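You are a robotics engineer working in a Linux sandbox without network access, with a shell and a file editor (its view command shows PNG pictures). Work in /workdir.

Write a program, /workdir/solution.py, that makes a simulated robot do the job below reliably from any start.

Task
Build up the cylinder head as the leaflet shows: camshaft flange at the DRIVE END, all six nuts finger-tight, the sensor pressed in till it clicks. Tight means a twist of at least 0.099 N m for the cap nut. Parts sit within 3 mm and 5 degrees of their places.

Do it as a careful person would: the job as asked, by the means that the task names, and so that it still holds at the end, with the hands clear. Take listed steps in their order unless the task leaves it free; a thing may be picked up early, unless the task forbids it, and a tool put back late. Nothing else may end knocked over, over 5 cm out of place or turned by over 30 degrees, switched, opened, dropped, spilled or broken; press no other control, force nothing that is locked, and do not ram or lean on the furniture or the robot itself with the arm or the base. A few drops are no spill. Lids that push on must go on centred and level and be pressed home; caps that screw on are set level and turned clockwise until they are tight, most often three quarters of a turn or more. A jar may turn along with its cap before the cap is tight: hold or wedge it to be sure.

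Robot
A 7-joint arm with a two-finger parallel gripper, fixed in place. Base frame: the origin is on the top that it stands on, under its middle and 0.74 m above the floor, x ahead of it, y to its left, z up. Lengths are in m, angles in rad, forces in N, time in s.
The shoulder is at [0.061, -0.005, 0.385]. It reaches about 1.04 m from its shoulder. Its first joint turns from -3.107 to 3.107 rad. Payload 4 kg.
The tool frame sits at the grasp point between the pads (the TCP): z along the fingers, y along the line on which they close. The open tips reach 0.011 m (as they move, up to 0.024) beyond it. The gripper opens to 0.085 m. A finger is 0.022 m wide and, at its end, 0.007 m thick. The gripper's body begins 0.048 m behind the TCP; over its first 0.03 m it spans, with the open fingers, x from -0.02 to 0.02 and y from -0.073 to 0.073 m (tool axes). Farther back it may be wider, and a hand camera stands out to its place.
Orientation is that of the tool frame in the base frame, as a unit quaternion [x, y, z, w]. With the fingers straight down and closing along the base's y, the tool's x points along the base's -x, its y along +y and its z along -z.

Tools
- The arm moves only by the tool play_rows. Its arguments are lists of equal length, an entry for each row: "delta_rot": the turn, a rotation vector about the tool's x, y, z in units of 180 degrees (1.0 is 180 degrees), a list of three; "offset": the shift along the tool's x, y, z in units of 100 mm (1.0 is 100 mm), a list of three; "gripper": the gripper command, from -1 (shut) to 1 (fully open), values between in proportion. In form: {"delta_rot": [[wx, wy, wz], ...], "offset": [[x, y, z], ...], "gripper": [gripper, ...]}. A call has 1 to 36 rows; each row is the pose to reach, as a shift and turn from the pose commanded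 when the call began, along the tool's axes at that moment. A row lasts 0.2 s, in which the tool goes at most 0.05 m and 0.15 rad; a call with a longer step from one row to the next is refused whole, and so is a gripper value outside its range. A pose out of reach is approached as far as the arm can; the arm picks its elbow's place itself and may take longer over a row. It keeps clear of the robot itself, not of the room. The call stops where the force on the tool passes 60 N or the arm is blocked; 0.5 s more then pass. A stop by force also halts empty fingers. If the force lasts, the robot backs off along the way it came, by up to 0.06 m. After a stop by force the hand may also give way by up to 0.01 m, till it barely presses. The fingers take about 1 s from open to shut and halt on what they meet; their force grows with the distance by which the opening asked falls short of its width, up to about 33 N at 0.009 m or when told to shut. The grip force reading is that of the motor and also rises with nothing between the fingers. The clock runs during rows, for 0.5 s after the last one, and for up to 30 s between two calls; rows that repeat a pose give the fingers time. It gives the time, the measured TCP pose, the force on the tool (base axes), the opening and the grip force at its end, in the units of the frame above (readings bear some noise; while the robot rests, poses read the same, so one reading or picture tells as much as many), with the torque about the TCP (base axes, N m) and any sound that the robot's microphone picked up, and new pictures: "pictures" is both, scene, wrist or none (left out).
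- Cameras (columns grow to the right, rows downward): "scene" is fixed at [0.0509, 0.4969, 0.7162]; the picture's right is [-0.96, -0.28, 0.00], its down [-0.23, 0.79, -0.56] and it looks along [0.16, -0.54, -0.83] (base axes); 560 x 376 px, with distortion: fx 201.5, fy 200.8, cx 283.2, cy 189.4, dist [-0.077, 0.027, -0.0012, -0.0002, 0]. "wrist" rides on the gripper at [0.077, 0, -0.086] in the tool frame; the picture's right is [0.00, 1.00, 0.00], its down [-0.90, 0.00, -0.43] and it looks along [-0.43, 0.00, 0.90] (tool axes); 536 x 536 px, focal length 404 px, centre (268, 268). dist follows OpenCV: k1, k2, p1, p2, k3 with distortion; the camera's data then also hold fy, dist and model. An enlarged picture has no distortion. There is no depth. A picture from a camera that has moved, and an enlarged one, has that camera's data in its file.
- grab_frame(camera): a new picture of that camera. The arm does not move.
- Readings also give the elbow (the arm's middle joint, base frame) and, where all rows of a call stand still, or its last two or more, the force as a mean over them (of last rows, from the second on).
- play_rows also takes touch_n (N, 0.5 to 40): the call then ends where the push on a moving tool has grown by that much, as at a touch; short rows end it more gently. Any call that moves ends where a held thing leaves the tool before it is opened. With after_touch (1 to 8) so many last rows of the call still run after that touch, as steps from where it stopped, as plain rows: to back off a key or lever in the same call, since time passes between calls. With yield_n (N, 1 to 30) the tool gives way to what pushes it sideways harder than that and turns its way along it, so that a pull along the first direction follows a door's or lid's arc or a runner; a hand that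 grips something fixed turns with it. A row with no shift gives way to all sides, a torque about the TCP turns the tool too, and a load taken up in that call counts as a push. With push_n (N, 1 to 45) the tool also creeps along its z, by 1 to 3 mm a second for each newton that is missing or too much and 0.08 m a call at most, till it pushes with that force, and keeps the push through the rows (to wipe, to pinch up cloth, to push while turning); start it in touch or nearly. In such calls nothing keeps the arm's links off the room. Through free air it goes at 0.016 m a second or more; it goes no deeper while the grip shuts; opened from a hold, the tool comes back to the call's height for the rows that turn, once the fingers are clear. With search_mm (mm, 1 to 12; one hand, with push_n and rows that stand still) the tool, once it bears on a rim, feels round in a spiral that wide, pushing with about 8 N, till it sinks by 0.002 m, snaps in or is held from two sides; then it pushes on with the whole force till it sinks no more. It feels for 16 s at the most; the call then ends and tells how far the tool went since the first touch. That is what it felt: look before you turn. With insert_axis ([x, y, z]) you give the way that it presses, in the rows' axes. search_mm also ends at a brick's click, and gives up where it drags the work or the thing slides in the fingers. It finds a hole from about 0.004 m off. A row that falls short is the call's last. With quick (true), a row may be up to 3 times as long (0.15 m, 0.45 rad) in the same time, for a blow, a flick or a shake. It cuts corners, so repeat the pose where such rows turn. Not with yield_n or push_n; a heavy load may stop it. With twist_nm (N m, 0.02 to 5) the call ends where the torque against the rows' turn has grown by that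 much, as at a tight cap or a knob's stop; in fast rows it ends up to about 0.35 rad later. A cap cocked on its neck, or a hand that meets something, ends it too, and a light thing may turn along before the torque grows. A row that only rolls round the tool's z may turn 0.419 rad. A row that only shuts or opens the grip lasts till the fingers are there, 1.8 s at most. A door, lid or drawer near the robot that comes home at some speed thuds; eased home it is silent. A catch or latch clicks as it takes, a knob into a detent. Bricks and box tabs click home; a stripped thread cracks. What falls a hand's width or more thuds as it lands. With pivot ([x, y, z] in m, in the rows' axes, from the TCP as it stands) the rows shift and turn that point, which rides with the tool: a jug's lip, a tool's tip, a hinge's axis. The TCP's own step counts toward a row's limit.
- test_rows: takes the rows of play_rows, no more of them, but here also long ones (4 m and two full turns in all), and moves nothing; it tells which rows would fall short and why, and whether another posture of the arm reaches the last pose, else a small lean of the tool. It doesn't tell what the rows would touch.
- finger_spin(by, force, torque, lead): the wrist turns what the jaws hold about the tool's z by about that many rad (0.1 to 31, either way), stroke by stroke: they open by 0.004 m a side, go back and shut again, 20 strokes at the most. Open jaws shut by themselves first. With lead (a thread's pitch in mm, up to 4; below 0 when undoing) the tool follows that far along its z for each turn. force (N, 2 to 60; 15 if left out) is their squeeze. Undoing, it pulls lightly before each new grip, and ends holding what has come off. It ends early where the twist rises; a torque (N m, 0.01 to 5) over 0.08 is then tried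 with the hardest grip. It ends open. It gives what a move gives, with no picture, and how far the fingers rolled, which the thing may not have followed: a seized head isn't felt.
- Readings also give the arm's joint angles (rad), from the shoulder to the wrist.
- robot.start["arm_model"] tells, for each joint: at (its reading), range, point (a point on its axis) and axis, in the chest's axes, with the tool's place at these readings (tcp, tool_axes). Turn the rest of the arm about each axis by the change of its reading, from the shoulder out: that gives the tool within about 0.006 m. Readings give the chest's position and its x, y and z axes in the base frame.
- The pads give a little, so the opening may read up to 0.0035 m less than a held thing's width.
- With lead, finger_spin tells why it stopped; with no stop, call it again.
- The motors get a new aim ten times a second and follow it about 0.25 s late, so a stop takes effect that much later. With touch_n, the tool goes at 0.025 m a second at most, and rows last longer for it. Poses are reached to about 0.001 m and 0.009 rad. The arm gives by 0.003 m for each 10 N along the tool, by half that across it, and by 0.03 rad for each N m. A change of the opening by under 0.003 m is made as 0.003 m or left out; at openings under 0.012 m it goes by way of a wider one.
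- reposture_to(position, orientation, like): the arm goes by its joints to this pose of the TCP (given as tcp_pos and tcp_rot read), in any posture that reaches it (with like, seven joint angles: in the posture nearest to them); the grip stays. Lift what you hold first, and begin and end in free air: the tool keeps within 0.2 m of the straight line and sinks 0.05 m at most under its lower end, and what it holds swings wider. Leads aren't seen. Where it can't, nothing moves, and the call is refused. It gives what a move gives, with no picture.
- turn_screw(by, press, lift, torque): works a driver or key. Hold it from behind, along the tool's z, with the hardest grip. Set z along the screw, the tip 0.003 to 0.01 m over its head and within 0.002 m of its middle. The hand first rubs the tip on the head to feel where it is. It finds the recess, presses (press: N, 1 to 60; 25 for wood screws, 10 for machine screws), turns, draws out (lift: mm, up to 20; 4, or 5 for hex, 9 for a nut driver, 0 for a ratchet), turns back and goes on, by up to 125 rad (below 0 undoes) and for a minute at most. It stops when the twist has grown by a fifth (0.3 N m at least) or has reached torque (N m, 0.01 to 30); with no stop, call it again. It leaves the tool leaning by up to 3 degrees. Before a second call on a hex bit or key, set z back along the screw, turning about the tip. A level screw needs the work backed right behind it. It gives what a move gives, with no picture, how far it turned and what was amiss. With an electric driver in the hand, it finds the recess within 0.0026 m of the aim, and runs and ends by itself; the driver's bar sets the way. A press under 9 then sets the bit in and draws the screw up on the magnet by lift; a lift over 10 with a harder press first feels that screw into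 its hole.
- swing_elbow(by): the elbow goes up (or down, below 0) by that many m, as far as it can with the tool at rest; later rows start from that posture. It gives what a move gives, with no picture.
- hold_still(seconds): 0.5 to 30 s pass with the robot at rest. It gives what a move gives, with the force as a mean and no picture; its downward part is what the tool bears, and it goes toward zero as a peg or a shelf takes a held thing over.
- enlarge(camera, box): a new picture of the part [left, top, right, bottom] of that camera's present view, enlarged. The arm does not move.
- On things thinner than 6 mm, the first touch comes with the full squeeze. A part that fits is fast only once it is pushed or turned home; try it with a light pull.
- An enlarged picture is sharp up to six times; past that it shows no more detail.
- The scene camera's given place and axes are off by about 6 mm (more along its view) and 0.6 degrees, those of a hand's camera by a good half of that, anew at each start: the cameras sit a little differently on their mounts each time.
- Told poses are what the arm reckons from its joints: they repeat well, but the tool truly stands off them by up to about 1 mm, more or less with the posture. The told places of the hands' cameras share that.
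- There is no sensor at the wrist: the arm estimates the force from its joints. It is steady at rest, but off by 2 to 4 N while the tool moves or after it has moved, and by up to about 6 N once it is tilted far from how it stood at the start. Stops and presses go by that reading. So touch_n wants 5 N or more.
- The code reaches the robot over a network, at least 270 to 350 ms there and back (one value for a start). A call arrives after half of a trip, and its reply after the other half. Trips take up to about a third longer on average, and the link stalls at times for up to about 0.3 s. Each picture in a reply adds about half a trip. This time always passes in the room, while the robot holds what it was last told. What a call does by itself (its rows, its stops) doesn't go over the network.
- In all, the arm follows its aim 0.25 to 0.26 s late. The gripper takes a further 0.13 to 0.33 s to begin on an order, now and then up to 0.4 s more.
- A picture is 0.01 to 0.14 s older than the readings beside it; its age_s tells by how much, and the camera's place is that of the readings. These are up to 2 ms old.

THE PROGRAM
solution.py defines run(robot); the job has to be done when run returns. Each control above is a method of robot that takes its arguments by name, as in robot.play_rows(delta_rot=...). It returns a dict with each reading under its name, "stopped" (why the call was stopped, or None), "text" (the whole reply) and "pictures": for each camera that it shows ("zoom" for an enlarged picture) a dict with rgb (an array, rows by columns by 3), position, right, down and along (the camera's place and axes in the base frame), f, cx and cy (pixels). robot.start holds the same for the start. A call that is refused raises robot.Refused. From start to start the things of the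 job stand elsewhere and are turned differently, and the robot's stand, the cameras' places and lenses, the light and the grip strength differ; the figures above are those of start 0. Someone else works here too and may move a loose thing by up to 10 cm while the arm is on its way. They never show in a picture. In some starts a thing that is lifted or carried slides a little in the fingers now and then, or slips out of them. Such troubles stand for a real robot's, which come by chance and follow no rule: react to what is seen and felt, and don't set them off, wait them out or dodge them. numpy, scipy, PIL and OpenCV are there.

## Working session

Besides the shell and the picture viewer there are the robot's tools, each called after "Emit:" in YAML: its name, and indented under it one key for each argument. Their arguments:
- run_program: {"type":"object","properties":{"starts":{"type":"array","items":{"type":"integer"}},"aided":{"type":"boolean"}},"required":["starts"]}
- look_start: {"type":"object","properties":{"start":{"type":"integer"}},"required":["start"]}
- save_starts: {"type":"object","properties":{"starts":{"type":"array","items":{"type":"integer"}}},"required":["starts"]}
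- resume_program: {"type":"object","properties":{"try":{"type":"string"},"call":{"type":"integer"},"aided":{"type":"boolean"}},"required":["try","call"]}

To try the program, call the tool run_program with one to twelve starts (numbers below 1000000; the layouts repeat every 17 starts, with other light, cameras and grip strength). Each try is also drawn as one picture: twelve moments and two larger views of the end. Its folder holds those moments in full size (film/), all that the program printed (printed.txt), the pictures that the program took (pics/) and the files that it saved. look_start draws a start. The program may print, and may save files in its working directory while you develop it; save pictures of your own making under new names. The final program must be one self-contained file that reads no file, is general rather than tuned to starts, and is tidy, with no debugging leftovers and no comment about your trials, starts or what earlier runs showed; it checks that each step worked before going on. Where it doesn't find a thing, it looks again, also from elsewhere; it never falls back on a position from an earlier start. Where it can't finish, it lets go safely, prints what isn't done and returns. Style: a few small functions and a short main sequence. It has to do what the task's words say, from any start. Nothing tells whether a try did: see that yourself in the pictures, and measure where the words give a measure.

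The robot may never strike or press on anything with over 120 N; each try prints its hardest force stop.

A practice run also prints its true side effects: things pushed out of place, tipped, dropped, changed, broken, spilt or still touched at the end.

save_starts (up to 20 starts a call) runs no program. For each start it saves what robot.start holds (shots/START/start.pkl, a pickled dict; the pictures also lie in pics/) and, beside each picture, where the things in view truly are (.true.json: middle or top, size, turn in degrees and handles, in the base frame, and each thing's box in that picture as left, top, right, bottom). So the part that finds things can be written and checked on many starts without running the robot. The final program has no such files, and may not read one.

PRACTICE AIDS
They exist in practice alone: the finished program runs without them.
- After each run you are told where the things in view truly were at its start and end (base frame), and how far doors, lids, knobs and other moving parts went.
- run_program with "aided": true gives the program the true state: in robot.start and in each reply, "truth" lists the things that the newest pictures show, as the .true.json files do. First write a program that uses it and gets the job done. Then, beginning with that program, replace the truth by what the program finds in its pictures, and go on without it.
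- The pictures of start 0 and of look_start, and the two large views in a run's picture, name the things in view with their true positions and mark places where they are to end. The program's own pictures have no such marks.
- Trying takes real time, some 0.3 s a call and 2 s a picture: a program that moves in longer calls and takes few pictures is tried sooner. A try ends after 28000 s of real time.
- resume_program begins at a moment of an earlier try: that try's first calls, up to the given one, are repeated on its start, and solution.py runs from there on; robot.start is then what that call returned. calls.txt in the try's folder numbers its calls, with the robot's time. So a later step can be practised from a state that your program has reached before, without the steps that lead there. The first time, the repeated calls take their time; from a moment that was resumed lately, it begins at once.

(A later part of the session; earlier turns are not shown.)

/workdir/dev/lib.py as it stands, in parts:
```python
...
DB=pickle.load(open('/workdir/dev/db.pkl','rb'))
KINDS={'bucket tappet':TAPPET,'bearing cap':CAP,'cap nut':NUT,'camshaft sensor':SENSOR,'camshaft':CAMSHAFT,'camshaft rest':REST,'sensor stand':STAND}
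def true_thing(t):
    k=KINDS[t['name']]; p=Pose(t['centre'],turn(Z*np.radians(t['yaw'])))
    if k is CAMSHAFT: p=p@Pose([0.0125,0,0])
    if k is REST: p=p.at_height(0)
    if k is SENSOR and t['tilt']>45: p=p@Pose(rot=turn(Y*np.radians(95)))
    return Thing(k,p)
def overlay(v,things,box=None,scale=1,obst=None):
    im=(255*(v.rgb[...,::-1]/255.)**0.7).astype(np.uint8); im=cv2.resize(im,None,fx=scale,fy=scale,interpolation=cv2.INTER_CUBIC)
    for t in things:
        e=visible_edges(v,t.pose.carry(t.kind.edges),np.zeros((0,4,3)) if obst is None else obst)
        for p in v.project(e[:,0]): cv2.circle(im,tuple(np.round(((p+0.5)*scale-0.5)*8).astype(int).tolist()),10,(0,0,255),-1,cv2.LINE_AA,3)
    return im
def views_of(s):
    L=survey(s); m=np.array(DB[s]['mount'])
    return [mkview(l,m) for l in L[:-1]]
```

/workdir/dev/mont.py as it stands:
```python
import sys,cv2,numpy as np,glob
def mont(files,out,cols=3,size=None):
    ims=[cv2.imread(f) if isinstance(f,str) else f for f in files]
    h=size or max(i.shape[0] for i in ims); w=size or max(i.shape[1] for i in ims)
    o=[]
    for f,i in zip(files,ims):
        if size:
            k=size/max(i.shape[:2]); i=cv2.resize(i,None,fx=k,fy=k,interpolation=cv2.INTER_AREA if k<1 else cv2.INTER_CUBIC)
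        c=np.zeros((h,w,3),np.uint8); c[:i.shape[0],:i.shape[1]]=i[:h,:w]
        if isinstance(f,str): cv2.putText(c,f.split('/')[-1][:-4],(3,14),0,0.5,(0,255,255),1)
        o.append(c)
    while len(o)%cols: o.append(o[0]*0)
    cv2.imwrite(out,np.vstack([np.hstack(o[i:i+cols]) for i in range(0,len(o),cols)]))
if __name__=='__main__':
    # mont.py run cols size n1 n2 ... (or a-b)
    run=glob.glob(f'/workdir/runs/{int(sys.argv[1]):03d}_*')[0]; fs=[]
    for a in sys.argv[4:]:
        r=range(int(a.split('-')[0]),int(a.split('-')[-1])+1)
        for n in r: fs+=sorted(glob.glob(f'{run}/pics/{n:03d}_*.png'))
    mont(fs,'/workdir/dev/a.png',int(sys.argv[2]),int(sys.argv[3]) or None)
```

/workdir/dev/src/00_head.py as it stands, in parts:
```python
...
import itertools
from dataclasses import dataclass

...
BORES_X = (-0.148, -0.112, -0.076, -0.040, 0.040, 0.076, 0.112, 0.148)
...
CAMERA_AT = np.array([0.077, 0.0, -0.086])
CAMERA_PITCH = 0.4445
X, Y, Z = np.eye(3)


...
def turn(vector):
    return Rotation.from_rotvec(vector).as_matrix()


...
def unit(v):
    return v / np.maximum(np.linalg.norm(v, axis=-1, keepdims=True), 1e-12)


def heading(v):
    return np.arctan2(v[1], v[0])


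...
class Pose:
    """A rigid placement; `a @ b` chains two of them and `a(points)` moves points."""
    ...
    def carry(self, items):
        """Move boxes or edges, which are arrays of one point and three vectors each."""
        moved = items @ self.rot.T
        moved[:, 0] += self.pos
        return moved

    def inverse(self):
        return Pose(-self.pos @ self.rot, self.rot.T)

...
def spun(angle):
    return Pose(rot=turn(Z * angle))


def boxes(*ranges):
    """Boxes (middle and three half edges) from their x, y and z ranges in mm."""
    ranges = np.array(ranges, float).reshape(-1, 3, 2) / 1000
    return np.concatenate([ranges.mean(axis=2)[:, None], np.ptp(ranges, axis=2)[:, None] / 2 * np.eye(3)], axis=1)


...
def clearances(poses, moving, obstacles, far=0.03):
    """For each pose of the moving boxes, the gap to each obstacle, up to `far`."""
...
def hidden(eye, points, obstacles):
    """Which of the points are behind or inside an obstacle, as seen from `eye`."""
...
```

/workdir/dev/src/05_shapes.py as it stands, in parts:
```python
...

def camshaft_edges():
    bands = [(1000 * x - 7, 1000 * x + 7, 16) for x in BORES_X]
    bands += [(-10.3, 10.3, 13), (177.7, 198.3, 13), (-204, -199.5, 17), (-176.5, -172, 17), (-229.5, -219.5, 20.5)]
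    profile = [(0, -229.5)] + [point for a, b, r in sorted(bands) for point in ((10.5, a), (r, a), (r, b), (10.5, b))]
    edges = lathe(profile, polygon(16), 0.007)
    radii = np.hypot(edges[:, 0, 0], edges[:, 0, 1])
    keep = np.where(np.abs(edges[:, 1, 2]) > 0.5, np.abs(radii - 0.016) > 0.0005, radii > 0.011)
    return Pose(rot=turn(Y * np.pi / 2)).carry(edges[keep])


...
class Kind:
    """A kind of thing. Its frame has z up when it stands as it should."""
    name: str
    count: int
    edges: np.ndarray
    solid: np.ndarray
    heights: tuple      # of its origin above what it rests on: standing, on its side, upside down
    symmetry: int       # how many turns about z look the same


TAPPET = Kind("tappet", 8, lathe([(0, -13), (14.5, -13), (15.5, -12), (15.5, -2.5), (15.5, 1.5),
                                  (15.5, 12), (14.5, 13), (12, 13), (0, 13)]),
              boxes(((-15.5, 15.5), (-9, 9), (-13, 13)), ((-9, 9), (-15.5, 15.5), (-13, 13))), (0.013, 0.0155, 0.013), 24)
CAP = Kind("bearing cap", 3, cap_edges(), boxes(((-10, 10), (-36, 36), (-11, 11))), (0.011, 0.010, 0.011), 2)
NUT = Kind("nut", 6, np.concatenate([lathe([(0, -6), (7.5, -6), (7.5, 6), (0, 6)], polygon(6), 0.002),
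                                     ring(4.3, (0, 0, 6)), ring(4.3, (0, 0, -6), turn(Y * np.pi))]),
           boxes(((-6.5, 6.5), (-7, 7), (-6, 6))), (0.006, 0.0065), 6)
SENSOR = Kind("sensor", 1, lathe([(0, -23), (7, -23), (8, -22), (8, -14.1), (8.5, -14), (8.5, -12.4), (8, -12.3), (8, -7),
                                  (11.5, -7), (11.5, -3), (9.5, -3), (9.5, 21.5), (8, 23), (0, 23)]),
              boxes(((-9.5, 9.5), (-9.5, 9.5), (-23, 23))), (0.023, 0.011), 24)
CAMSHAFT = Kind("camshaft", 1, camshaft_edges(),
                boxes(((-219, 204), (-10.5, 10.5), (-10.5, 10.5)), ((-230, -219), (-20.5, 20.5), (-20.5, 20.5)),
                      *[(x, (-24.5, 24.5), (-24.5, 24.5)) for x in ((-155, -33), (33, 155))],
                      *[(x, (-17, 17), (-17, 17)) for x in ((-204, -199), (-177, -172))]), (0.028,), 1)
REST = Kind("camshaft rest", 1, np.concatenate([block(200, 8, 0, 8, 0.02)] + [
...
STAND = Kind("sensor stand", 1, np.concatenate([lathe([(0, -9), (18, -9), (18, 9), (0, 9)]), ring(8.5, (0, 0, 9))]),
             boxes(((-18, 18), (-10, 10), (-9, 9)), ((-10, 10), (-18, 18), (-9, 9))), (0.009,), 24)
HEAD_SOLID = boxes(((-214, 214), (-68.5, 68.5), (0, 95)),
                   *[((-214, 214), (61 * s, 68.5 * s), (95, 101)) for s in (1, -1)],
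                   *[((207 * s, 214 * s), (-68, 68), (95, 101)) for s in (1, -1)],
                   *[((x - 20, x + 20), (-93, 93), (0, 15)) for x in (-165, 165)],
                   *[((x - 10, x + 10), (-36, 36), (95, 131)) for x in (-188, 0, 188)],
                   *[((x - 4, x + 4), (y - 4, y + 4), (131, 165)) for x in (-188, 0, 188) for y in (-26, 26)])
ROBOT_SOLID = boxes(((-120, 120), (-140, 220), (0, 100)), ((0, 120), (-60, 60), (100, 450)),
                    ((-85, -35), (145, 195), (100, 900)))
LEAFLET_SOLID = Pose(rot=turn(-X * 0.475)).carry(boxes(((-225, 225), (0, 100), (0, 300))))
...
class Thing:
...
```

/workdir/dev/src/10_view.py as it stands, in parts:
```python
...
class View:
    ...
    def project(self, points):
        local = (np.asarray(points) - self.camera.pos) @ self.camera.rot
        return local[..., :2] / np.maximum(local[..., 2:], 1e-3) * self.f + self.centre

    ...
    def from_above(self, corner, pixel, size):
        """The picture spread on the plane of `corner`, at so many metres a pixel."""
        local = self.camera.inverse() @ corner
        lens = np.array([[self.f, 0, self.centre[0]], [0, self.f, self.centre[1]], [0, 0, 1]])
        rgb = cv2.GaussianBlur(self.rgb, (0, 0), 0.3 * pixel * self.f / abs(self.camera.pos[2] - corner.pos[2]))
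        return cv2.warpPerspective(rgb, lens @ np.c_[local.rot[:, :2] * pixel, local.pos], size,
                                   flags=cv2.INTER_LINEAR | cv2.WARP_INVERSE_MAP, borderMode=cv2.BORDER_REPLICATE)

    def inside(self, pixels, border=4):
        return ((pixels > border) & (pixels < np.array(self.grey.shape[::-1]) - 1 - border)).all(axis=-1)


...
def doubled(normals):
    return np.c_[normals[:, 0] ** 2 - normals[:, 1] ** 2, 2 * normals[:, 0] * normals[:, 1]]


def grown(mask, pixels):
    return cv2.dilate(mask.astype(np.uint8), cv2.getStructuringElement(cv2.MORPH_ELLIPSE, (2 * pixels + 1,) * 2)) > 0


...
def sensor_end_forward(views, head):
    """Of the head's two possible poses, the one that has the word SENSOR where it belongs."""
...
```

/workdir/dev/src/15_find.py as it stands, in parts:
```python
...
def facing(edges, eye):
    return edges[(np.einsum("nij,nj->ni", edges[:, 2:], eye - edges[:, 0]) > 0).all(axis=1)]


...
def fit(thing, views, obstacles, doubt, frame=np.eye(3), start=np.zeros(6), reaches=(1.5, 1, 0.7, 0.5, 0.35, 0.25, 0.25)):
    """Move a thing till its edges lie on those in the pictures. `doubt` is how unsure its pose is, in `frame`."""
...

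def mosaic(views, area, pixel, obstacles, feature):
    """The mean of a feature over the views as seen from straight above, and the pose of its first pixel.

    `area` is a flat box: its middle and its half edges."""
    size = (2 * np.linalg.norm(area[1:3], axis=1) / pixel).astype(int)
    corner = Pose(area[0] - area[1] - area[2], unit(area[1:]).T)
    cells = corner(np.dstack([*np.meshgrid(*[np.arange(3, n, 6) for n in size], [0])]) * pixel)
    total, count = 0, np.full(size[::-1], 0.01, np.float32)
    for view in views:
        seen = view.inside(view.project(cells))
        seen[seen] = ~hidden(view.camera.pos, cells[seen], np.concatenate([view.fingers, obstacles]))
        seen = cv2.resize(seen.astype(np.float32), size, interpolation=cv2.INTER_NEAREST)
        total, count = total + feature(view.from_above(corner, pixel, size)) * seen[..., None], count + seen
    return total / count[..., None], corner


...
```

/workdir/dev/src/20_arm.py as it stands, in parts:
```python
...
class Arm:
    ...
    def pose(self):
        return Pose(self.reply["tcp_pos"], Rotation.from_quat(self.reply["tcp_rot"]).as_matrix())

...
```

View /workdir/dev/a.png

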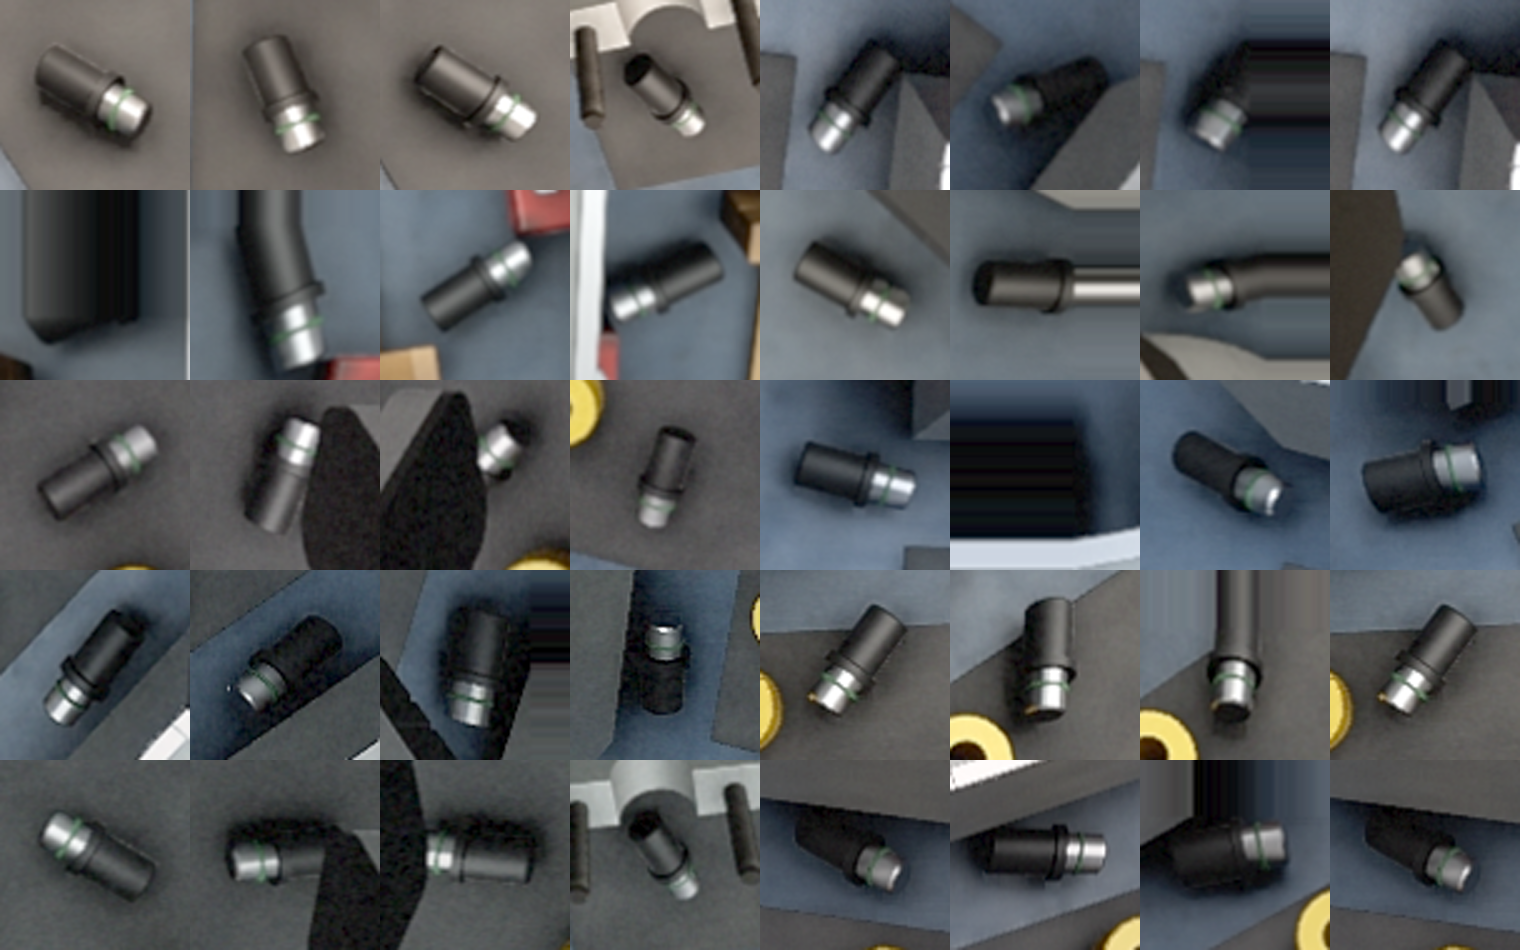

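```bash
cd /workdir && python3 - <<'E'
p='/workdir/dev/src/15_find.py'; s=open(p).read()
s=s[:s.index('def mosaic(')]
s+='''def mosaic(views, area, z, obstacles, feature):
    """The mean of a feature over the views as seen from straight above, and the pose of its first pixel.

    `area` is a flat box, which is raised by z."""
    size = (2 * np.linalg.norm(area[1:3], axis=1) / MAP_PIXEL).astype(int)
    corner = Pose(area[0] - area[1] - area[2] + z * Z, unit(area[1:]).T)
    cells = corner(np.dstack(np.meshgrid(*[np.arange(3, n, 6) for n in size], [0])) * MAP_PIXEL)
    total, count = 0, np.full(size[::-1], 0.01, np.float32)
    for view in views:
        seen = view.inside(view.project(cells))
        seen[seen] = ~hidden(view.camera.pos, cells[seen], np.concatenate([view.fingers, obstacles]))
        seen = cv2.resize(seen.astype(np.float32), size, interpolation=cv2.INTER_NEAREST)
        total, count = total + feature(view.from_above(corner, MAP_PIXEL, size)) * seen[..., None], count + seen
    return total / count[..., None], corner


def peaks(image, count):
    """Columns and rows of the highest local maxima."""
    found = np.argwhere((image == cv2.dilate(image, np.ones((7, 7)))) & (image > 0.3 * image.max()))
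    return found[np.argsort(-image[tuple(found.T)])[:count], ::-1]


def outline_guesses(kind, quarters, views, area, obstacles, count):
    """Rough poses at which the outline of a thing, tipped by so many quarter turns, fits the pictures best."""
    edges = facing(kind.resting(quarters).carry(kind.edges), 5 * Z)
    edges = edges[np.abs(edges[:, 1, 2]) < 0.8]
    radius, height = np.linalg.norm(edges[:, 0, :2], axis=1).max(), np.median(edges[:, 0, 2])
    field, corner = mosaic(views, area, height, obstacles, edge_field)
    shrink = 1 + int(radius / 0.08)
    pixel, period = MAP_PIXEL * shrink, 2 * np.pi / (1 if quarters == 1 else kind.symmetry)
    field, half = cv2.blur(field, (shrink, shrink))[::shrink, ::shrink], int(radius / pixel) + 3
    best, yaws = np.zeros((2, *field.shape[:2]), np.float32)
    field = cv2.copyMakeBorder(field, half, half, half, half, cv2.BORDER_CONSTANT)
    for yaw in np.linspace(0, period, int(period * radius / pixel / 3) + 1, endpoint=False):
        turned, template = spun(yaw).carry(edges), np.zeros((2 * half + 1, 2 * half + 1, 2), np.float32)
        columns, rows = np.round(turned[:, 0, :2] / pixel + half).astype(int).T
        np.add.at(template, (rows, columns), -doubled(unit(turned[:, 1, :2])))
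        match = cv2.matchTemplate(field, cv2.GaussianBlur(template, (0, 0), 0.6), cv2.TM_CCORR)
        yaws[match > best], best = yaw, np.maximum(best, match)
    return [corner @ Pose([column * pixel, row * pixel, -height]) @ spun(yaws[row, column]) @ kind.resting(quarters)
            for column, row in peaks(best, count)]


def green_ring_guesses(views, area, obstacles):
    """Poses of a lying sensor, all ways round the greenest spots."""
    def green(rgb):
        excess = rgb[..., 1].astype(np.float32) - np.maximum(rgb[..., 0], rgb[..., 2])
        return (excess.clip(0) - cv2.blur(excess.clip(0), (9, 9))).clip(0)[..., None]

    image, corner = mosaic(views, area, 0.016, obstacles, green)
    global G
    G = cv2.GaussianBlur(image, (0, 0), 3)
    return [corner @ Pose([*spot * MAP_PIXEL, -0.016]) @ spun(yaw) @ Pose(0.0132 * X) @ SENSOR.resting(1)
            for spot in peaks(cv2.GaussianBlur(image, (0, 0), 3), 2) for yaw in np.arange(0, 6.28, 0.35)]


'''
open(p,'w').write(s)
p='/workdir/dev/src/05_shapes.py'; s=open(p).read()
s=s.replace('''look the same

''','''look the same

    def resting(self, quarters):
        return Pose(Z * self.heights[quarters], turn(Y * quarters * np.pi / 2))

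''')
open(p,'w').write(s)
p='/workdir/dev/src/00_head.py'; s=open(p).read()
s=s.replace('CAMERA_PITCH = 0.4445\n','CAMERA_PITCH = 0.4445\nMAP_PIXEL = 0.0013\n')
open(p,'w').write(s)
E
cat > dev/t.py <<'E'
exec(open('/workdir/dev/lib.py').read())
import time
cv2.setNumThreads(1)
for s in map(int,sys.argv[1:]):
    V=views_of(s); head=sensor_end_forward(V,Pose(*DB[s]['head']))
    obst=np.concatenate([head.carry(HEAD_SOLID),ROBOT_SOLID])
    area=head.carry(boxes(((-630,630),(-260,300),(0,3))))[0]
    T=[true_thing(t) for t in DB[s]['T'] if t['name'] in KINDS]
    for kind,q in ((CAMSHAFT,0),(SENSOR,1)):
        t0=time.time(); P=outline_guesses(kind,q,V,area,obst,4) if kind is not SENSOR else green_ring_guesses(V,area,obst); t1=time.time()
        out=[]
        for p in P:
            vs=[v for v in V if v.inside(v.project(p.pos))]
            f=fit(Thing(kind,p),vs,obst,np.array([.003,.003,.003,.05,.05,.1]),reaches=(3,2,1.5,1,0.7,0.5,0.5))
            t=[t for t in T if t.kind is kind]
            if t:
                d=t[0].pose.inverse()@f.pose; d0=t[0].pose.inverse()@p
                out.append((f.score,f"{f.score:.2f}{(d0.pos*1000).round().astype(int)}{(d.pos*1000).round().astype(int)}{np.degrees(np.arccos(d.rot[2*q,2*q])):.0f}"))
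            else: out.append((f.score,f"{f.score:.2f}{head.inverse()(f.pose.pos)[:2].round(3)}"))
        if kind is SENSOR: out=sorted(out)[::-1][:4]; out.append((0,str([round(float(G[r,c]),2) for c,r in peaks(G,3)])))
        print(s,kind.name,f'{t1-t0:.1f}s {time.time()-t1:.1f}s',' '.join(o[1] for o in out))
E
python3 dev/t.py 7 4 5 9 15 0 1
```

```text
7 camshaft 1.4s 0.4s 0.10[429 198  -5][429 199  -7]91 0.08[390 196  -5][391 196  -6]94 0.15[ 97 187  -5][ 98 187  -7]88 0.11[-41 217  -5][-42 216  -5]97
7 sensor 0.3s 4.0s 0.22[  3 -10 -14][  3 -10 -14]91 0.20[  3   9 -15][  3   8 -16]94 0.20[  3 -18 -13][  1 -18 -13]86 0.20[  3  17 -15][  2  17 -15]96 [1.56, 1.5, 1.39]
4 camshaft 1.3s 0.6s 0.13[185 219  -4][185 219  -3]90 0.08[-451   95   -4][-451   95   -4]174 0.10[  6 185  -4][  6 185  -4]87 0.12[141 124  -4][141 124  -4]99
4 sensor 0.3s 2.1s 0.24[-2  0  2][0 0 0]61 0.20[  0  -8 -17][  1  -8 -16]163 0.18[ -2 -15   8][ -3 -16   8]16 0.17[ -2 -11   9][  2 -11   9]5 [1.59, 1.35, 1.25]
5 camshaft 1.4s 0.7s 0.27[2 6 9][1 6 5]1 0.14[ 32 223   9][ 32 224   6]85 0.15[  9 224   9][ 10 225   6]91 0.16[-170  238    9][-169  238    8]88
5 sensor 0.3s 2.7s 0.20[-2 -1  0][ 1  0 -1]64 0.19[  0  -6 -16][  0  -7 -16]148 0.19[ -2 -20   7][ -2 -21   6]31 0.19[  0 -10 -17][  0 -10 -18]165 [1.48, 1.43, 1.03]
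9 camshaft 1.4s 0.6s 0.14[175 239  -4][175 239  -5]78 0.15[152 240  -4][151 240  -5]84 0.11[ 17 204  -4][ 18 205  -5]84 0.13[134 265  -4][134 265  -5]92
9 sensor 0.3s 2.7s 0.20[  0   2 -15][ -1   3 -16]137 0.17[  0   6 -17][ -1   7 -17]154 0.17[-2  0  2][0 1 2]54 0.17[-2 20  4][-1 21  4]45 [1.49, 1.42, 1.17]
15 camshaft 1.2s 0.4s 0.08[ 68 171  -4][ 67 172  -3]103 0.08[385  82  -4][384  82  -4]98 0.08[361  83  -4][361  83  -4]98 0.13[167 238  -4][168 238  -6]88
15 sensor 0.3s 2.0s 0.22[-2 -1  2][ 0 -1  1]5 0.21[ -1 -12 -11][ -2 -11 -13]92 0.21[  0 -11 -16][ -2 -11 -14]107 0.20[ -1 -11  -7][ -3 -10  -8]69 [1.48, 1.25, 0.85]
0 camshaft 1.3s 0.6s 0.13[169 212  -4][171 212  -4]88 0.14[204 219  -4][204 219  -4]80 0.13[164  71  -4][163  71  -4]92 0.14[171 244  -4][171 243  -4]88
0 sensor 0.3s 2.0s 0.25[-0.235  0.012] 0.20[-0.228 -0.003] 0.19[-0.237  0.014] 0.18[-0.251  0.005] [2.1, 1.66, 1.39]
1 camshaft 1.4s 0.6s 0.10[322 186  -5][322 186  -3]83 0.11[159 167  -5][160 167  -5]98 0.13[169  27  -5][169  27  -6]89 0.09[313 267  -5][313 267  -4]97
1 sensor 0.3s 1.8s 0.21[-0.25   0.068] 0.17[-0.266  0.071] 0.16[-0.247  0.063] 0.16[-0.246  0.059] [2.55]
```

```bash
cd /workdir && cat > dev/t.py <<'E'
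exec(open('/workdir/dev/lib.py').read())
s=7
V=views_of(s); head=sensor_end_forward(V,Pose(*DB[s]['head']))
obst=np.concatenate([head.carry(HEAD_SOLID),ROBOT_SOLID])
area=head.carry(boxes(((-500,400),(-260,200),(0,3))))[0]
T=[true_thing(t) for t in DB[s]['T'] if t['name'] in KINDS]
ims=[]
for z in (0.040,0.048):
    f,c=mosaic(V,area,z,obst,edge_field)
    im=np.dstack([f[...,0].clip(0),np.abs(f[...,1]),(-f[...,0]).clip(0)]); ims.append((im.clip(0,0.7)*360).astype(np.uint8))
    f,c=mosaic(V,area,z,obst,lambda r:r.astype(np.float32)); ims.append(f[...,::-1].astype(np.uint8))
cam=[t for t in T if t.kind is CAMSHAFT][0]
mont(ims,'dev/a.png',2,None)
vs=sorted(V,key=lambda v:np.linalg.norm(v.project(cam.pose.pos)-268))[:2]
print([fit(cam,[v],obst,np.array([.003,.003,.003,.05,.05,.1]),reaches=(3,2,1.5,1,0.7,0.5,0.5)).score for v in vs])
mont([overlay(v,T,scale=1.5,obst=obst) for v in vs],'dev/b.png',2,None)
E
python3 dev/t.py
```

```text
[np.float64(0.4220549487498891), np.float64(0.39449994334926314)]
```

View /workdir/dev/a.png

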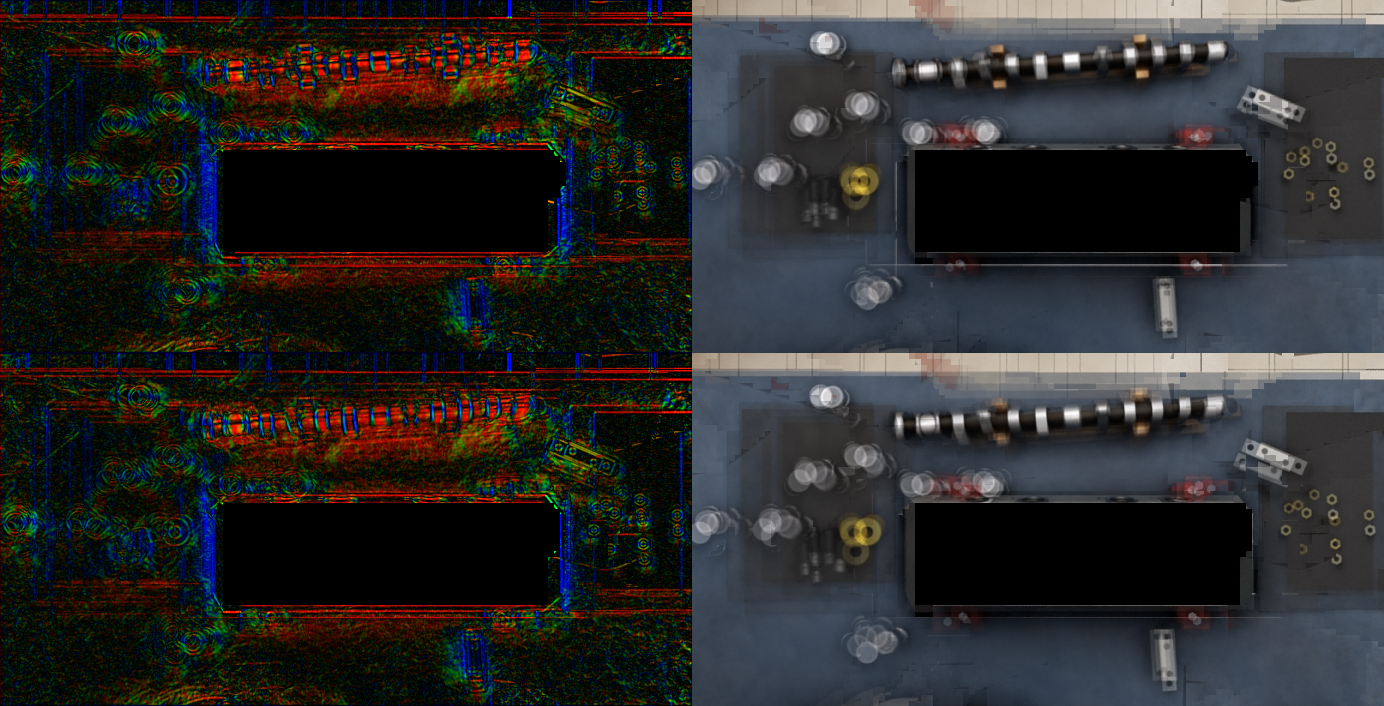

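View /workdir/dev/b.png

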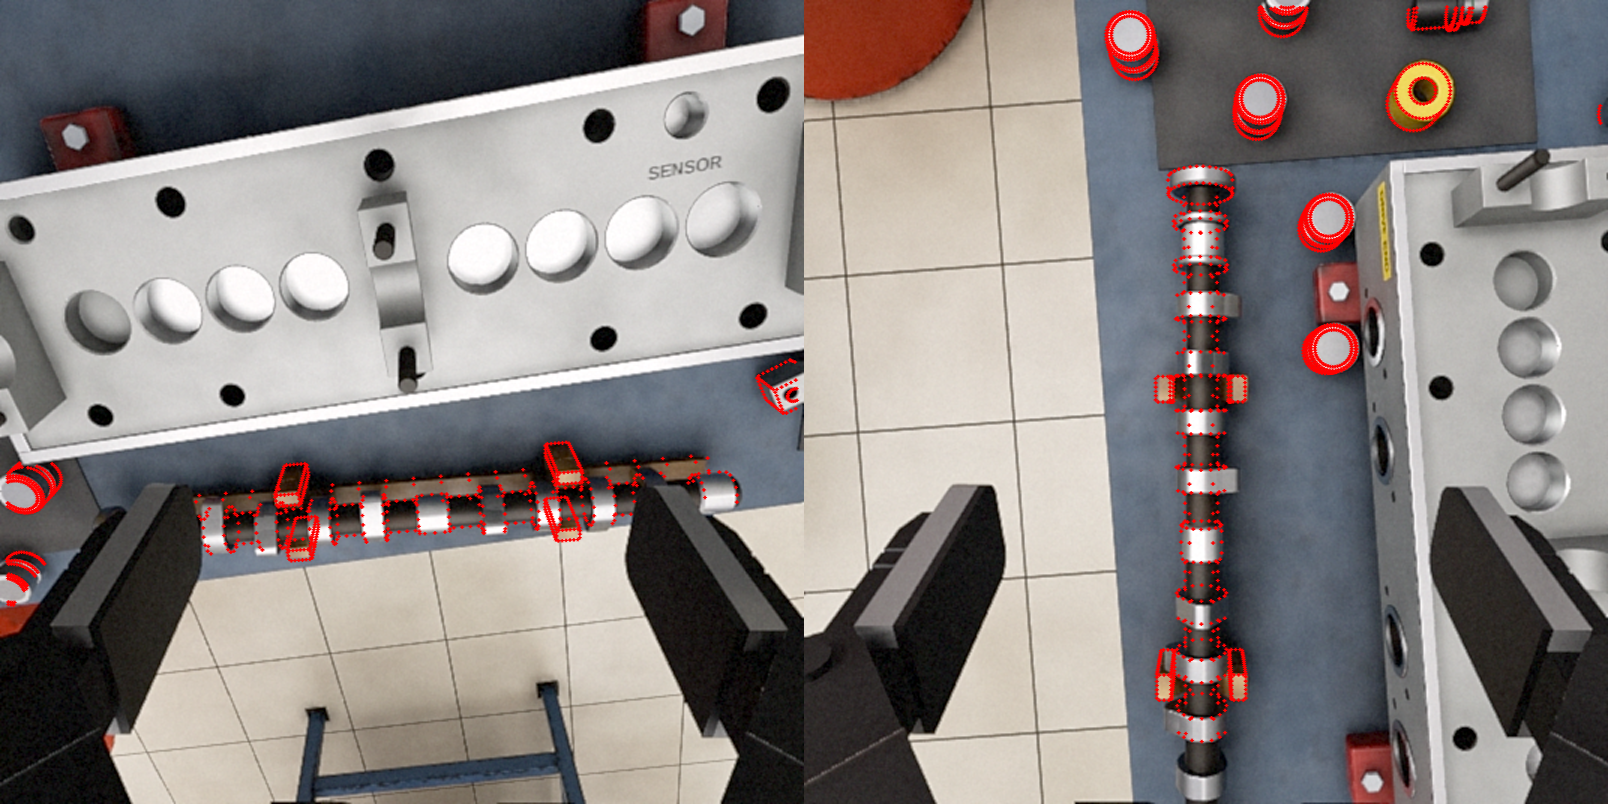

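```bash
cd /workdir && python3 - <<'E'
p='/workdir/dev/src/15_find.py'; s=open(p).read()
s=s[:s.index('def outline_guesses(')]
s+='''def tones(rgb):
    """Lightness (logarithmic) and greenness."""
    rgb = rgb.astype(np.float32)
    green = (rgb[..., 1] - np.maximum(rgb[..., 0], rgb[..., 2])).clip(0)
    return np.dstack([np.log(rgb.mean(axis=2).clip(25, 150)), (green - cv2.blur(green, (9, 9))).clip(0, 8) / 4])


def guesses(kind, quarters, views, area, obstacles, count):
    """Rough places where the looks of a thing, tipped by so many quarter turns, match the pictures best."""
    resting, painted = kind.resting(quarters), quarters in kind.paint
    edges = facing(resting.carry(kind.edges), 5 * Z)
    edges = edges[np.abs(edges[:, 1, 2]) < 0.8]
    marks = kind.paint[quarters] if painted else edges[:, 0]
    radius, height = np.linalg.norm(marks[:, :2], axis=1).max(), np.median(marks[:, 2])
    image, corner = mosaic(views, area, height, obstacles, tones if painted else edge_field)
    shrink = 1 + int(radius / 0.1)
    pixel, period = MAP_PIXEL * shrink, 2 * np.pi / (1 if quarters == 1 else kind.symmetry)
    image, half = cv2.blur(image, (shrink, shrink))[::shrink, ::shrink], int(radius / pixel) + 3
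    best, yaws = np.zeros((2, *image.shape[:2]), np.float32)
    image = cv2.copyMakeBorder(image, half, half, half, half, cv2.BORDER_REPLICATE)
    for yaw in np.linspace(0, period, int(period * radius / pixel / 2.5) + 1, endpoint=False):
        columns, rows = np.round(spun(yaw)(marks[:, :3])[:, :2] / pixel + half).astype(int).T
        template = np.zeros((2 * half + 1, 2 * half + 1, 2), np.float32)
        np.add.at(template, (rows, columns),
                  marks[:, 3:] if painted else -doubled(unit(spun(yaw)(edges[:, 1])[:, :2])) / len(edges))
        match = cv2.matchTemplate(image, cv2.GaussianBlur(template, (0, 0), 0.6), cv2.TM_CCORR)
        yaws[match > best], best = yaw, np.maximum(best, match)
    return [Thing(kind, corner @ Pose([x * pixel, y * pixel, -height]) @ spun(yaws[y, x]) @ resting, best[y, x])
            for x, y in peaks(best, count)]


'''
s=s.replace('''total, count = 0, np.full(size[::-1], 0.01, np.float32)''','''total, count = 0, np.zeros(size[::-1], np.float32)''')
s=s.replace('''    return total / count[..., None], corner''','''    plain = total.sum(axis=(0, 1)) / (count.sum() + 1)
    return (total + 0.01 * plain) / (count[..., None] + 0.01), corner''')
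open(p,'w').write(s)
p='/workdir/dev/src/05_shapes.py'; s=open(p).read()
s=s.replace('''look the same

''','''look the same
    paint: dict = field(default_factory=dict)    # by quarter turns, for things that show patches better than edges

''',1)
s=s.replace('''def camshaft_edges():
    bands = [(1000 * x - 7, 1000 * x + 7, 16) for x in BORES_X]
    bands += [(-10.3, 10.3, 13), (177.7, 198.3, 13), (-204, -199.5, 17), (-176.5, -172, 17), (-229.5, -219.5, 20.5)]
    profile = [(0, -229.5)] + [point for a, b, r in sorted(bands)''','''def patches(z, light, dark, green=()):
    """Points (x, y, z) of a top view, with weights for lightness and greenness; each patch is x0, x1, y0, y1."""
    marks = []
    for group, weights in ((light, (1, 0)), (dark, (-1, 0)), (green, (0, 1))):
        points = [(x, y, z) for x0, x1, y0, y1 in group for x in np.arange(x0 + 0.5, x1) for y in np.arange(y0 + 0.5, y1)]
        marks += [np.r_[np.array(point) / 1000, np.array(weights) / len(points)] for point in points]
    return np.array(marks)


CAMSHAFT_BANDS = sorted([(1000 * x - 7, 1000 * x + 7, 16) for x in BORES_X] + [
    (-10.3, 10.3, 13), (177.7, 198.3, 13), (-204, -199.5, 17), (-176.5, -172, 17), (-229.5, -219.5, 20.5)])


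def camshaft_paint():
    gaps = [(a[1], b[0]) for a, b in zip(CAMSHAFT_BANDS, CAMSHAFT_BANDS[1:]) if not -200 < a[1] < -190]
    return patches(42, [(a, b, -6, 6) for a, b, _ in CAMSHAFT_BANDS] + [(-199, -177, -6, 6)], [(a, b, -6, 6) for a, b in gaps])


def camshaft_edges():
    profile = [(0, -229.5)] + [point for a, b, r in CAMSHAFT_BANDS''')
s=s.replace('(0.023, 0.011), 24)','''(0.023, 0.011), 24,
              {1: patches(18, [(-22, -8, -6, 6)], [(-5, 22, -8, 8), (-30, -25, -9, 9), (-24, -8, 10, 15), (-24, -8, -15, -10)],
                          [(-16, -10, -6, 6)])})''')
s=s.replace('(0.028,), 1)','(0.028,), 1,\n                {0: camshaft_paint()})')
open(p,'w').write(s)
p='/workdir/dev/src/00_head.py'; s=open(p).read()
s=s.replace('import dataclass','import dataclass, field')
open(p,'w').write(s)
p='/workdir/dev/src/10_view.py'; s=open(p).read()
open(p,'w').write(s)
E
cat > dev/t.py <<'E'
exec(open('/workdir/dev/lib.py').read())
import time
cv2.setNumThreads(1)
for s in map(int,sys.argv[1:]):
    V=views_of(s); head=sensor_end_forward(V,Pose(*DB[s]['head']))
    obst=np.concatenate([head.carry(HEAD_SOLID),ROBOT_SOLID])
    area=head.carry(boxes(((-630,630),(-260,300),(0,3))))[0]
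    T=[true_thing(t) for t in DB[s]['T'] if t['name'] in KINDS]
    for kind,q in ((CAMSHAFT,0),(SENSOR,1)):
        if kind is SENSOR: obst=np.concatenate([obst]+[t.solid for t in T if t.kind is not SENSOR])
        t0=time.time(); P=guesses(kind,q,V,area,obst,4); t1=time.time()
        out=[]
        for g in P:
            p=g.pose
            vs=[v for v in V if v.inside(v.project(p.pos))]
            f=fit(g,vs,obst,np.array([.003,.003,.004,.02,.02,.05]),reaches=(4,3,2,1.5,1,0.7,0.5,0.5))
            t=[t for t in T if t.kind is kind]
            if t:
                d=t[0].pose.inverse()@f.pose; d0=t[0].pose.inverse()@p
                out.append(f"{g.score:.2f}/{f.score:.2f}{(d0.pos*1000).round().astype(int)}{(d.pos*1000).round().astype(int)}{np.degrees(np.arccos(d.rot[2*q,2*q])):.0f}")
            else: out.append(f"{g.score:.2f}/{f.score:.2f}{head.inverse()(f.pose.pos)[:2].round(3)}")
        print(s,kind.name,f'{t1-t0:.1f}s {time.time()-t1:.1f}s',' '.join(o.replace('  ',' ') for o in out))
E
python3 dev/t.py 7 4 5 9 15 0 1 3 6 8
```

```text
7 camshaft 1.3s 0.6s 0.79/0.28[ 1 5 -5][ 0 5 -1]1 0.60/0.22[-39  6 -5][-37  6 -4]179 0.59/0.24[36 7 -5][36 8 -3]179 0.52/0.19[75 6 -5][72 6 -6]179
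7 sensor 2.3s 0.8s 1.78/0.17[ 2 5 -1][ 1 6 -2]22 1.75/0.15[ 2 -5 -1][ 1 -5 -2]17 1.52/0.15[ 4 -3 -27][ 5 -2 -29]174 1.24/0.12[ 1 38 6][ 2 38 5]87
4 camshaft 1.4s 0.7s 0.79/0.32[ 0 3 -4][1 3 0]0 0.64/0.15[-39  7 -4][-38  7 -4]178 0.58/0.24[36 3 -4][37 4 0]0 0.52/0.16[-75  7 -4][-74  7 -5]178
4 sensor 2.2s 0.8s 1.38/0.23[-2 -1 0][1 0 0]59 1.19/0.08[ 4 -55 -60][ 5 -55 -63]151 1.19/0.11[ 4 -59 -67][ 1 -59 -64]94 1.17/0.09[ 3 -53 -50][ 4 -53 -50]123
5 camshaft 1.4s 0.6s 0.75/0.27[2 6 9][1 6 4]1 0.56/0.19[-37  7  9][-36  6  7]179 0.52/0.21[37 9 9][37 7 6]0 0.52/0.17[-73  8  9][-72  8  6]178
5 sensor 2.4s 1.0s 1.55/0.17[-1 2 -3][ 0 1 -4]70 1.46/0.13[ 0 -22 -16][ -1 -23 -17]131 1.25/0.08[ -5 -179  43][ -3 -177  42]68 1.22/0.11[ -5 -173  40][ -3 -174  42]10
9 camshaft 1.4s 0.6s 0.80/0.29[-1 2 -4][1 3 0]1 0.61/0.23[-36  4 -4][-35  5 -4]179 0.58/0.23[38 4 -4][37 5 -3]1 0.52/0.17[-75  2 -4][-73  3 -5]179
9 sensor 2.4s 0.7s 1.51/0.21[-2 1 1][0 1 1]67 1.20/0.16[ 76 -120 -884][ 76 -117 -884]93 1.17/0.13[-4 43 27][-2 41 30]65 1.17/0.10[-6 54 52][-8 53 49]66
15 camshaft 1.3s 0.6s 0.79/0.34[-1 2 -4][ 1 1 -1]1 0.58/0.29[-36 -1 -4][-35  0  0]180 0.57/0.27[38 0 -4][37 0 0]0 0.49/0.21[-188  0  -4][-187  -1  -1]179
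15 sensor 2.2s 0.7s 1.43/0.22[-2 1 1][ 0 -1 1]5 1.27/0.10[ 3 26 -52][ 3 25 -54]154 1.23/0.10[ 3 32 -58][ 5 29 -58]107 1.20/0.09[ 4 39 -62][ 5 37 -62]130
0 camshaft 1.3s 0.5s 0.83/0.30[ 0 5 -4][ 0 5 -1]1 0.62/0.22[39 8 -4][36 7 -3]179 0.61/0.21[-35  6 -4][-36  7 -3]179 0.60/0.23[-188  7  -4][-188  7  -3]1
0 sensor 2.2s 0.7s 1.83/0.25[-0.235 0.012] 1.32/0.14[-0.25 -0.01] 1.21/0.15[-0.257 0.004] 1.17/0.18[-0.229 -0.01 ]
1 camshaft 1.4s 0.7s 0.79/0.31[-1 3 -5][0 4 0]1 0.60/0.22[-36  4 -5][-36  5 -1]179 0.58/0.22[38 6 -5][37 6 -1]179 0.54/0.20[73 4 -5][72 5 -3]178
1 sensor 2.3s 0.7s 1.72/0.24[-0.25  0.067] 1.21/0.14[-0.27  0.052] 1.12/0.10[-0.3  -0.001] 1.11/0.10[-0.296 0.002]
3 camshaft 1.3s 0.6s 0.85/0.26[ 1 8 -4][ 1 8 -2]1 0.65/0.24[40 8 -4][37 8 -2]179 0.64/0.23[-34  9 -4][-35  9 -3]179 0.56/0.20[-73 10 -4][-72 10 -4]1
3 sensor 2.2s 0.5s 1.59/0.18[ 1 5 -1][ 2 5 -1]24 1.45/0.15[ 1 -7 0][ 2 -7 0]20 1.17/0.13[ 4 -1 -27][ 4 -2 -28]175 1.11/0.09[ -41 -165 488][ -41 -164 485]166
6 camshaft 1.4s 0.6s 0.79/0.30[ 0 1 -4][0 2 0]0 0.59/0.21[-39  3 -4][-37  3 -4]179 0.57/0.24[36 4 -4][36 5 -3]179 0.52/0.20[-189  4  -4][-188  4  -1]1
6 sensor 2.4s 0.6s 1.63/0.21[-2 0 1][ 1 -1 0]78 1.36/0.14[ 0 22 -13][ 2 23 -14]139 1.14/0.08[-20 33 213][-19 31 214]51 1.13/0.08[-16 976 169][-18 977 169]174
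8 camshaft 1.3s 0.6s 0.81/0.33[-1 2 -5][-1 2 0]1 0.61/0.22[38 4 -5][36 4 -3]179 0.59/0.24[-36  4 -5][-37  4 -2]179 0.52/0.19[-75  6 -5][-74  6 -5]179
8 sensor 2.3s 0.5s 1.27/0.13[ 72 -341 -843][ 72 -338 -843]74 1.25/0.09[ -1 119 -6][ 1 122 -5]41 1.22/0.11[ -1 125 -6][ 1 123 -4]18 1.21/0.08[ -1 108 -8][ 2 109 -7]12
```

```bash
cd /workdir && python3 - <<'E'
p='/workdir/dev/src/05_shapes.py'; s=open(p).read()
a=s.index('def patches('); b=s.index('CAMSHAFT_BANDS =')
s=s[:a]+'''def patches(z, *groups):
    """Points of a top view with weights for lightness and greenness. A group is two weights and its x0, x1, y0, y1s."""
    marks = []
    for light, green, areas in groups:
        points = [(x, y, z) for x0, x1, y0, y1 in areas for x in np.arange(x0 + 0.5, x1) for y in np.arange(y0 + 0.5, y1)]
        marks += [np.r_[np.array(point) / 1000, light / len(points), green / len(points)] for point in points]
    return np.array(marks)


'''+s[b:]
a=s.index('    return patches(42'); b=s.index('def camshaft_edges')
s=s[:a]+'''    return patches(42, (1, 0, [(a, b, -6, 6) for a, b, _ in CAMSHAFT_BANDS] + [(-199, -177, -6, 6)]),
                   (-1, 0, [(a, b, -6, 6) for a, b in gaps]))


def sensor_paint():
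    return patches(17, (0.6, 0, [(-22, -8, -6, 6)]), (0, 1, [(-16, -10, -6, 6)]), (-0.7, 0, [(-6, 22, -10, 10)]),
                   (-0.3, 0, [(-30, -25, -9, 9), (-24, -8, 10, 15), (-24, -8, -15, -10)]),
                   (0.4, 0, [(0, 28, 13, 18), (0, 28, -18, -13), (26, 31, -13, 13)]))


'''+s[b:]
a=s.index(',\n              {1: patches(18'); b=s.index('CAMSHAFT = Kind')
s=s[:a]+', {1: sensor_paint()})\n'+s[b:]
open(p,'w').write(s)
E
cat >> dev/src/15_find.py <<'E'
def solids(things):
    return np.concatenate([thing.solid for thing in things] + [np.zeros((0, 4, 3))])


def overlaps(thing, obstacles, by=0.003):
    return clearances([thing.pose], thing.kind.solid, obstacles).min() < -by


def find(kind, views, area, obstacles, count=1, ways=(0,)):
    """Up to `count` things of a kind that rest on `area`, tipped by any of these numbers of quarter turns."""
    found, best = [], []
    for quarters in ways:
        for guess in guesses(kind, quarters, views, area, obstacles, count + 3):
            near = [view for view in views if view.inside(view.project(guess.pose.pos))]
            thing = fit(guess, near, obstacles, ROUGH_DOUBT, reaches=(4, 3, 2, 1.5, 1, 0.7, 0.5, 0.5))
            thing.score += guess.score if quarters in kind.paint else 0
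            found.append(thing)
    for thing in sorted(found, key=lambda thing: -thing.score):
        if thing.score > 0.0 and not overlaps(thing, np.concatenate([obstacles, solids(best)])):
            best.append(thing)
    return best[:count+2]


def find_leaflet(views, head):
    """The leaflet's bulk: it is the large light patch on the robot's side of the bench."""
    area = head.carry(boxes(((-600, 620), (120, 500), (0, 1))))[0]
    image, corner = mosaic(views, area, 0, np.concatenate([head.carry(HEAD_SOLID), ROBOT_SOLID]), tones)
    light = grown(image[..., 0] > np.percentile(image[..., 0], 30) + 0.6, 8)
    outline = max(cv2.findContours((~grown(~light, 22)).astype(np.uint8), cv2.RETR_EXTERNAL, cv2.CHAIN_APPROX_NONE)[0],
                  key=cv2.contourArea)
    corners = cv2.approxPolyDP(cv2.convexHull(outline), 8, True)[:, 0] * MAP_PIXEL
    a, b = max(zip(corners, np.roll(corners, -1, axis=0)), key=lambda side: side[1][0] - side[0][0])
    return corner @ Pose([*(a + b) / 2, 0]) @ spun(heading(b - a)) @ Pose(-14 * MAP_PIXEL * Y), np.linalg.norm(b-a)


E
sed -i 's/^MAP_PIXEL = 0.0013/MAP_PIXEL = 0.0013\nROUGH_DOUBT = np.array([0.003, 0.003, 0.003, 0.05, 0.05, 0.1])/' dev/src/00_head.py
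cat > dev/t.py <<'E'
exec(open('/workdir/dev/lib.py').read())
import time
cv2.setNumThreads(1)
for s in map(int,sys.argv[1:]):
    V=views_of(s); head=sensor_end_forward(V,Pose(*DB[s]['head'])); t0=time.time()
    leaf,n=find_leaflet(V,head); h=head.inverse()@leaf
    obst=np.concatenate([head.carry(HEAD_SOLID),ROBOT_SOLID,leaf.carry(LEAFLET_SOLID)])
    area=head.carry(boxes(((-630,630),(-260,330),(0,3))))[0]
    T=[true_thing(t) for t in DB[s]['T'] if t['name'] in KINDS]
    line_=f'{s} leaf{h.pos[:2].round(3)}{np.degrees(heading(h.rot[:,0])):.0f} {n:.2f}'; all_=[]
    for kind,q in ((CAMSHAFT,0),(STAND,0),(CAP,0),(TAPPET,0),(NUT,0),(SENSOR,1)):
        F=find(kind,V,area,obst,kind.count,(q,)); G=F[:kind.count]; all_+=G
        miss=[t for t in T if t.kind is kind and min([np.linalg.norm((t.pose.pos-f.pose.pos)[:2]) for f in G]+[1])>0.009]
        line_+=f" | {kind.name[:6]} {G[-1].score:.2f}>{F[kind.count].score if len(F)>kind.count else 0:.2f}"+(f' MISS{len(miss)}' if miss else '')
        obst=np.concatenate([obst,solids(G)])
    print(line_,f'{time.time()-t0:.0f}s',flush=True)
    pickle.dump(dict(head=(head.pos,head.rot),leaf=(leaf.pos,leaf.rot),things=[(t.kind.name,t.pose.pos,t.pose.rot,t.score) for t in all_]),open(f'dev/found{s}.pkl','wb'))
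E
(python3 dev/t.py 0 1 2 3 4 5 6 7 8 > /tmp/a.txt 2>&1 & python3 dev/t.py 9 10 11 12 13 14 15 16 > /tmp/b.txt 2>&1; wait; cat /tmp/a.txt /tmp/b.txt)
```

```text
0 leaf[0.427 0.21 ]7 0.21 | camsha 1.12>0.00 | sensor 0.64>0.36 | bearin 0.66>0.00 | tappet 0.47>0.28 | nut 0.48>0.28 | sensor 1.68>0.00 11s
1 leaf[0.278 0.251]2 0.25 | camsha 0.78>0.00 MISS1 | sensor 0.66>0.39 | bearin 0.70>0.00 | tappet 0.56>0.00 | nut 0.52>0.00 | sensor 1.74>0.00 13s
2 leaf[0.378 0.209]20 0.19 | camsha 1.06>0.00 | sensor 0.65>0.34 | bearin 0.66>0.35 | tappet 0.55>0.00 | nut 0.52>0.00 | sensor 0.98>0.93 13s
Traceback (most recent call last):
  File "/workdir/dev/t.py", line 6, in <module>
    leaf,n=find_leaflet(V,head); h=head.inverse()@leaf
           ~~~~~~~~~~~~^^^^^^^^
  File "<string>", line 556, in find_leaflet
ValueError: max() iterable argument is empty
9 leaf[0.308 0.255]10 0.38 | camsha 1.09>0.00 | sensor 0.66>0.33 | bearin 0.61>0.30 | tappet 0.56>0.00 | nut 0.56>0.00 | sensor 1.41>0.92 13s
10 leaf[0.168 0.185]-17 0.39 | camsha 1.12>0.00 | sensor 0.64>0.36 | bearin 0.67>0.29 | tappet 0.55>0.00 MISS1 | nut 0.50>0.27 | sensor 1.48>1.29 13s
11 leaf[0.346 0.162]15 0.22 | camsha 1.05>0.00 | sensor 0.64>0.33 | bearin 0.67>0.00 | tappet 0.50>0.00 | nut 0.56>0.00 | sensor 1.84>0.00 12s
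12 leaf[0.248 0.288]-16 0.09 | camsha 1.07>0.00 | sensor 0.64>0.39 | bearin 0.57>0.00 | tappet 0.54>0.00 | nut 0.52>0.00 | sensor 1.29>0.00 12s
Traceback (most recent call last):
  File "/workdir/dev/t.py", line 14, in <module>
    line_+=f" | {kind.name[:6]} {G[-1].score:.2f}>{F[kind.count].score if len(F)>kind.count else 0:.2f}"+(f' MISS{len(miss)}' if miss else '')
                                 ~^^^^
IndexError: list index out of range
```

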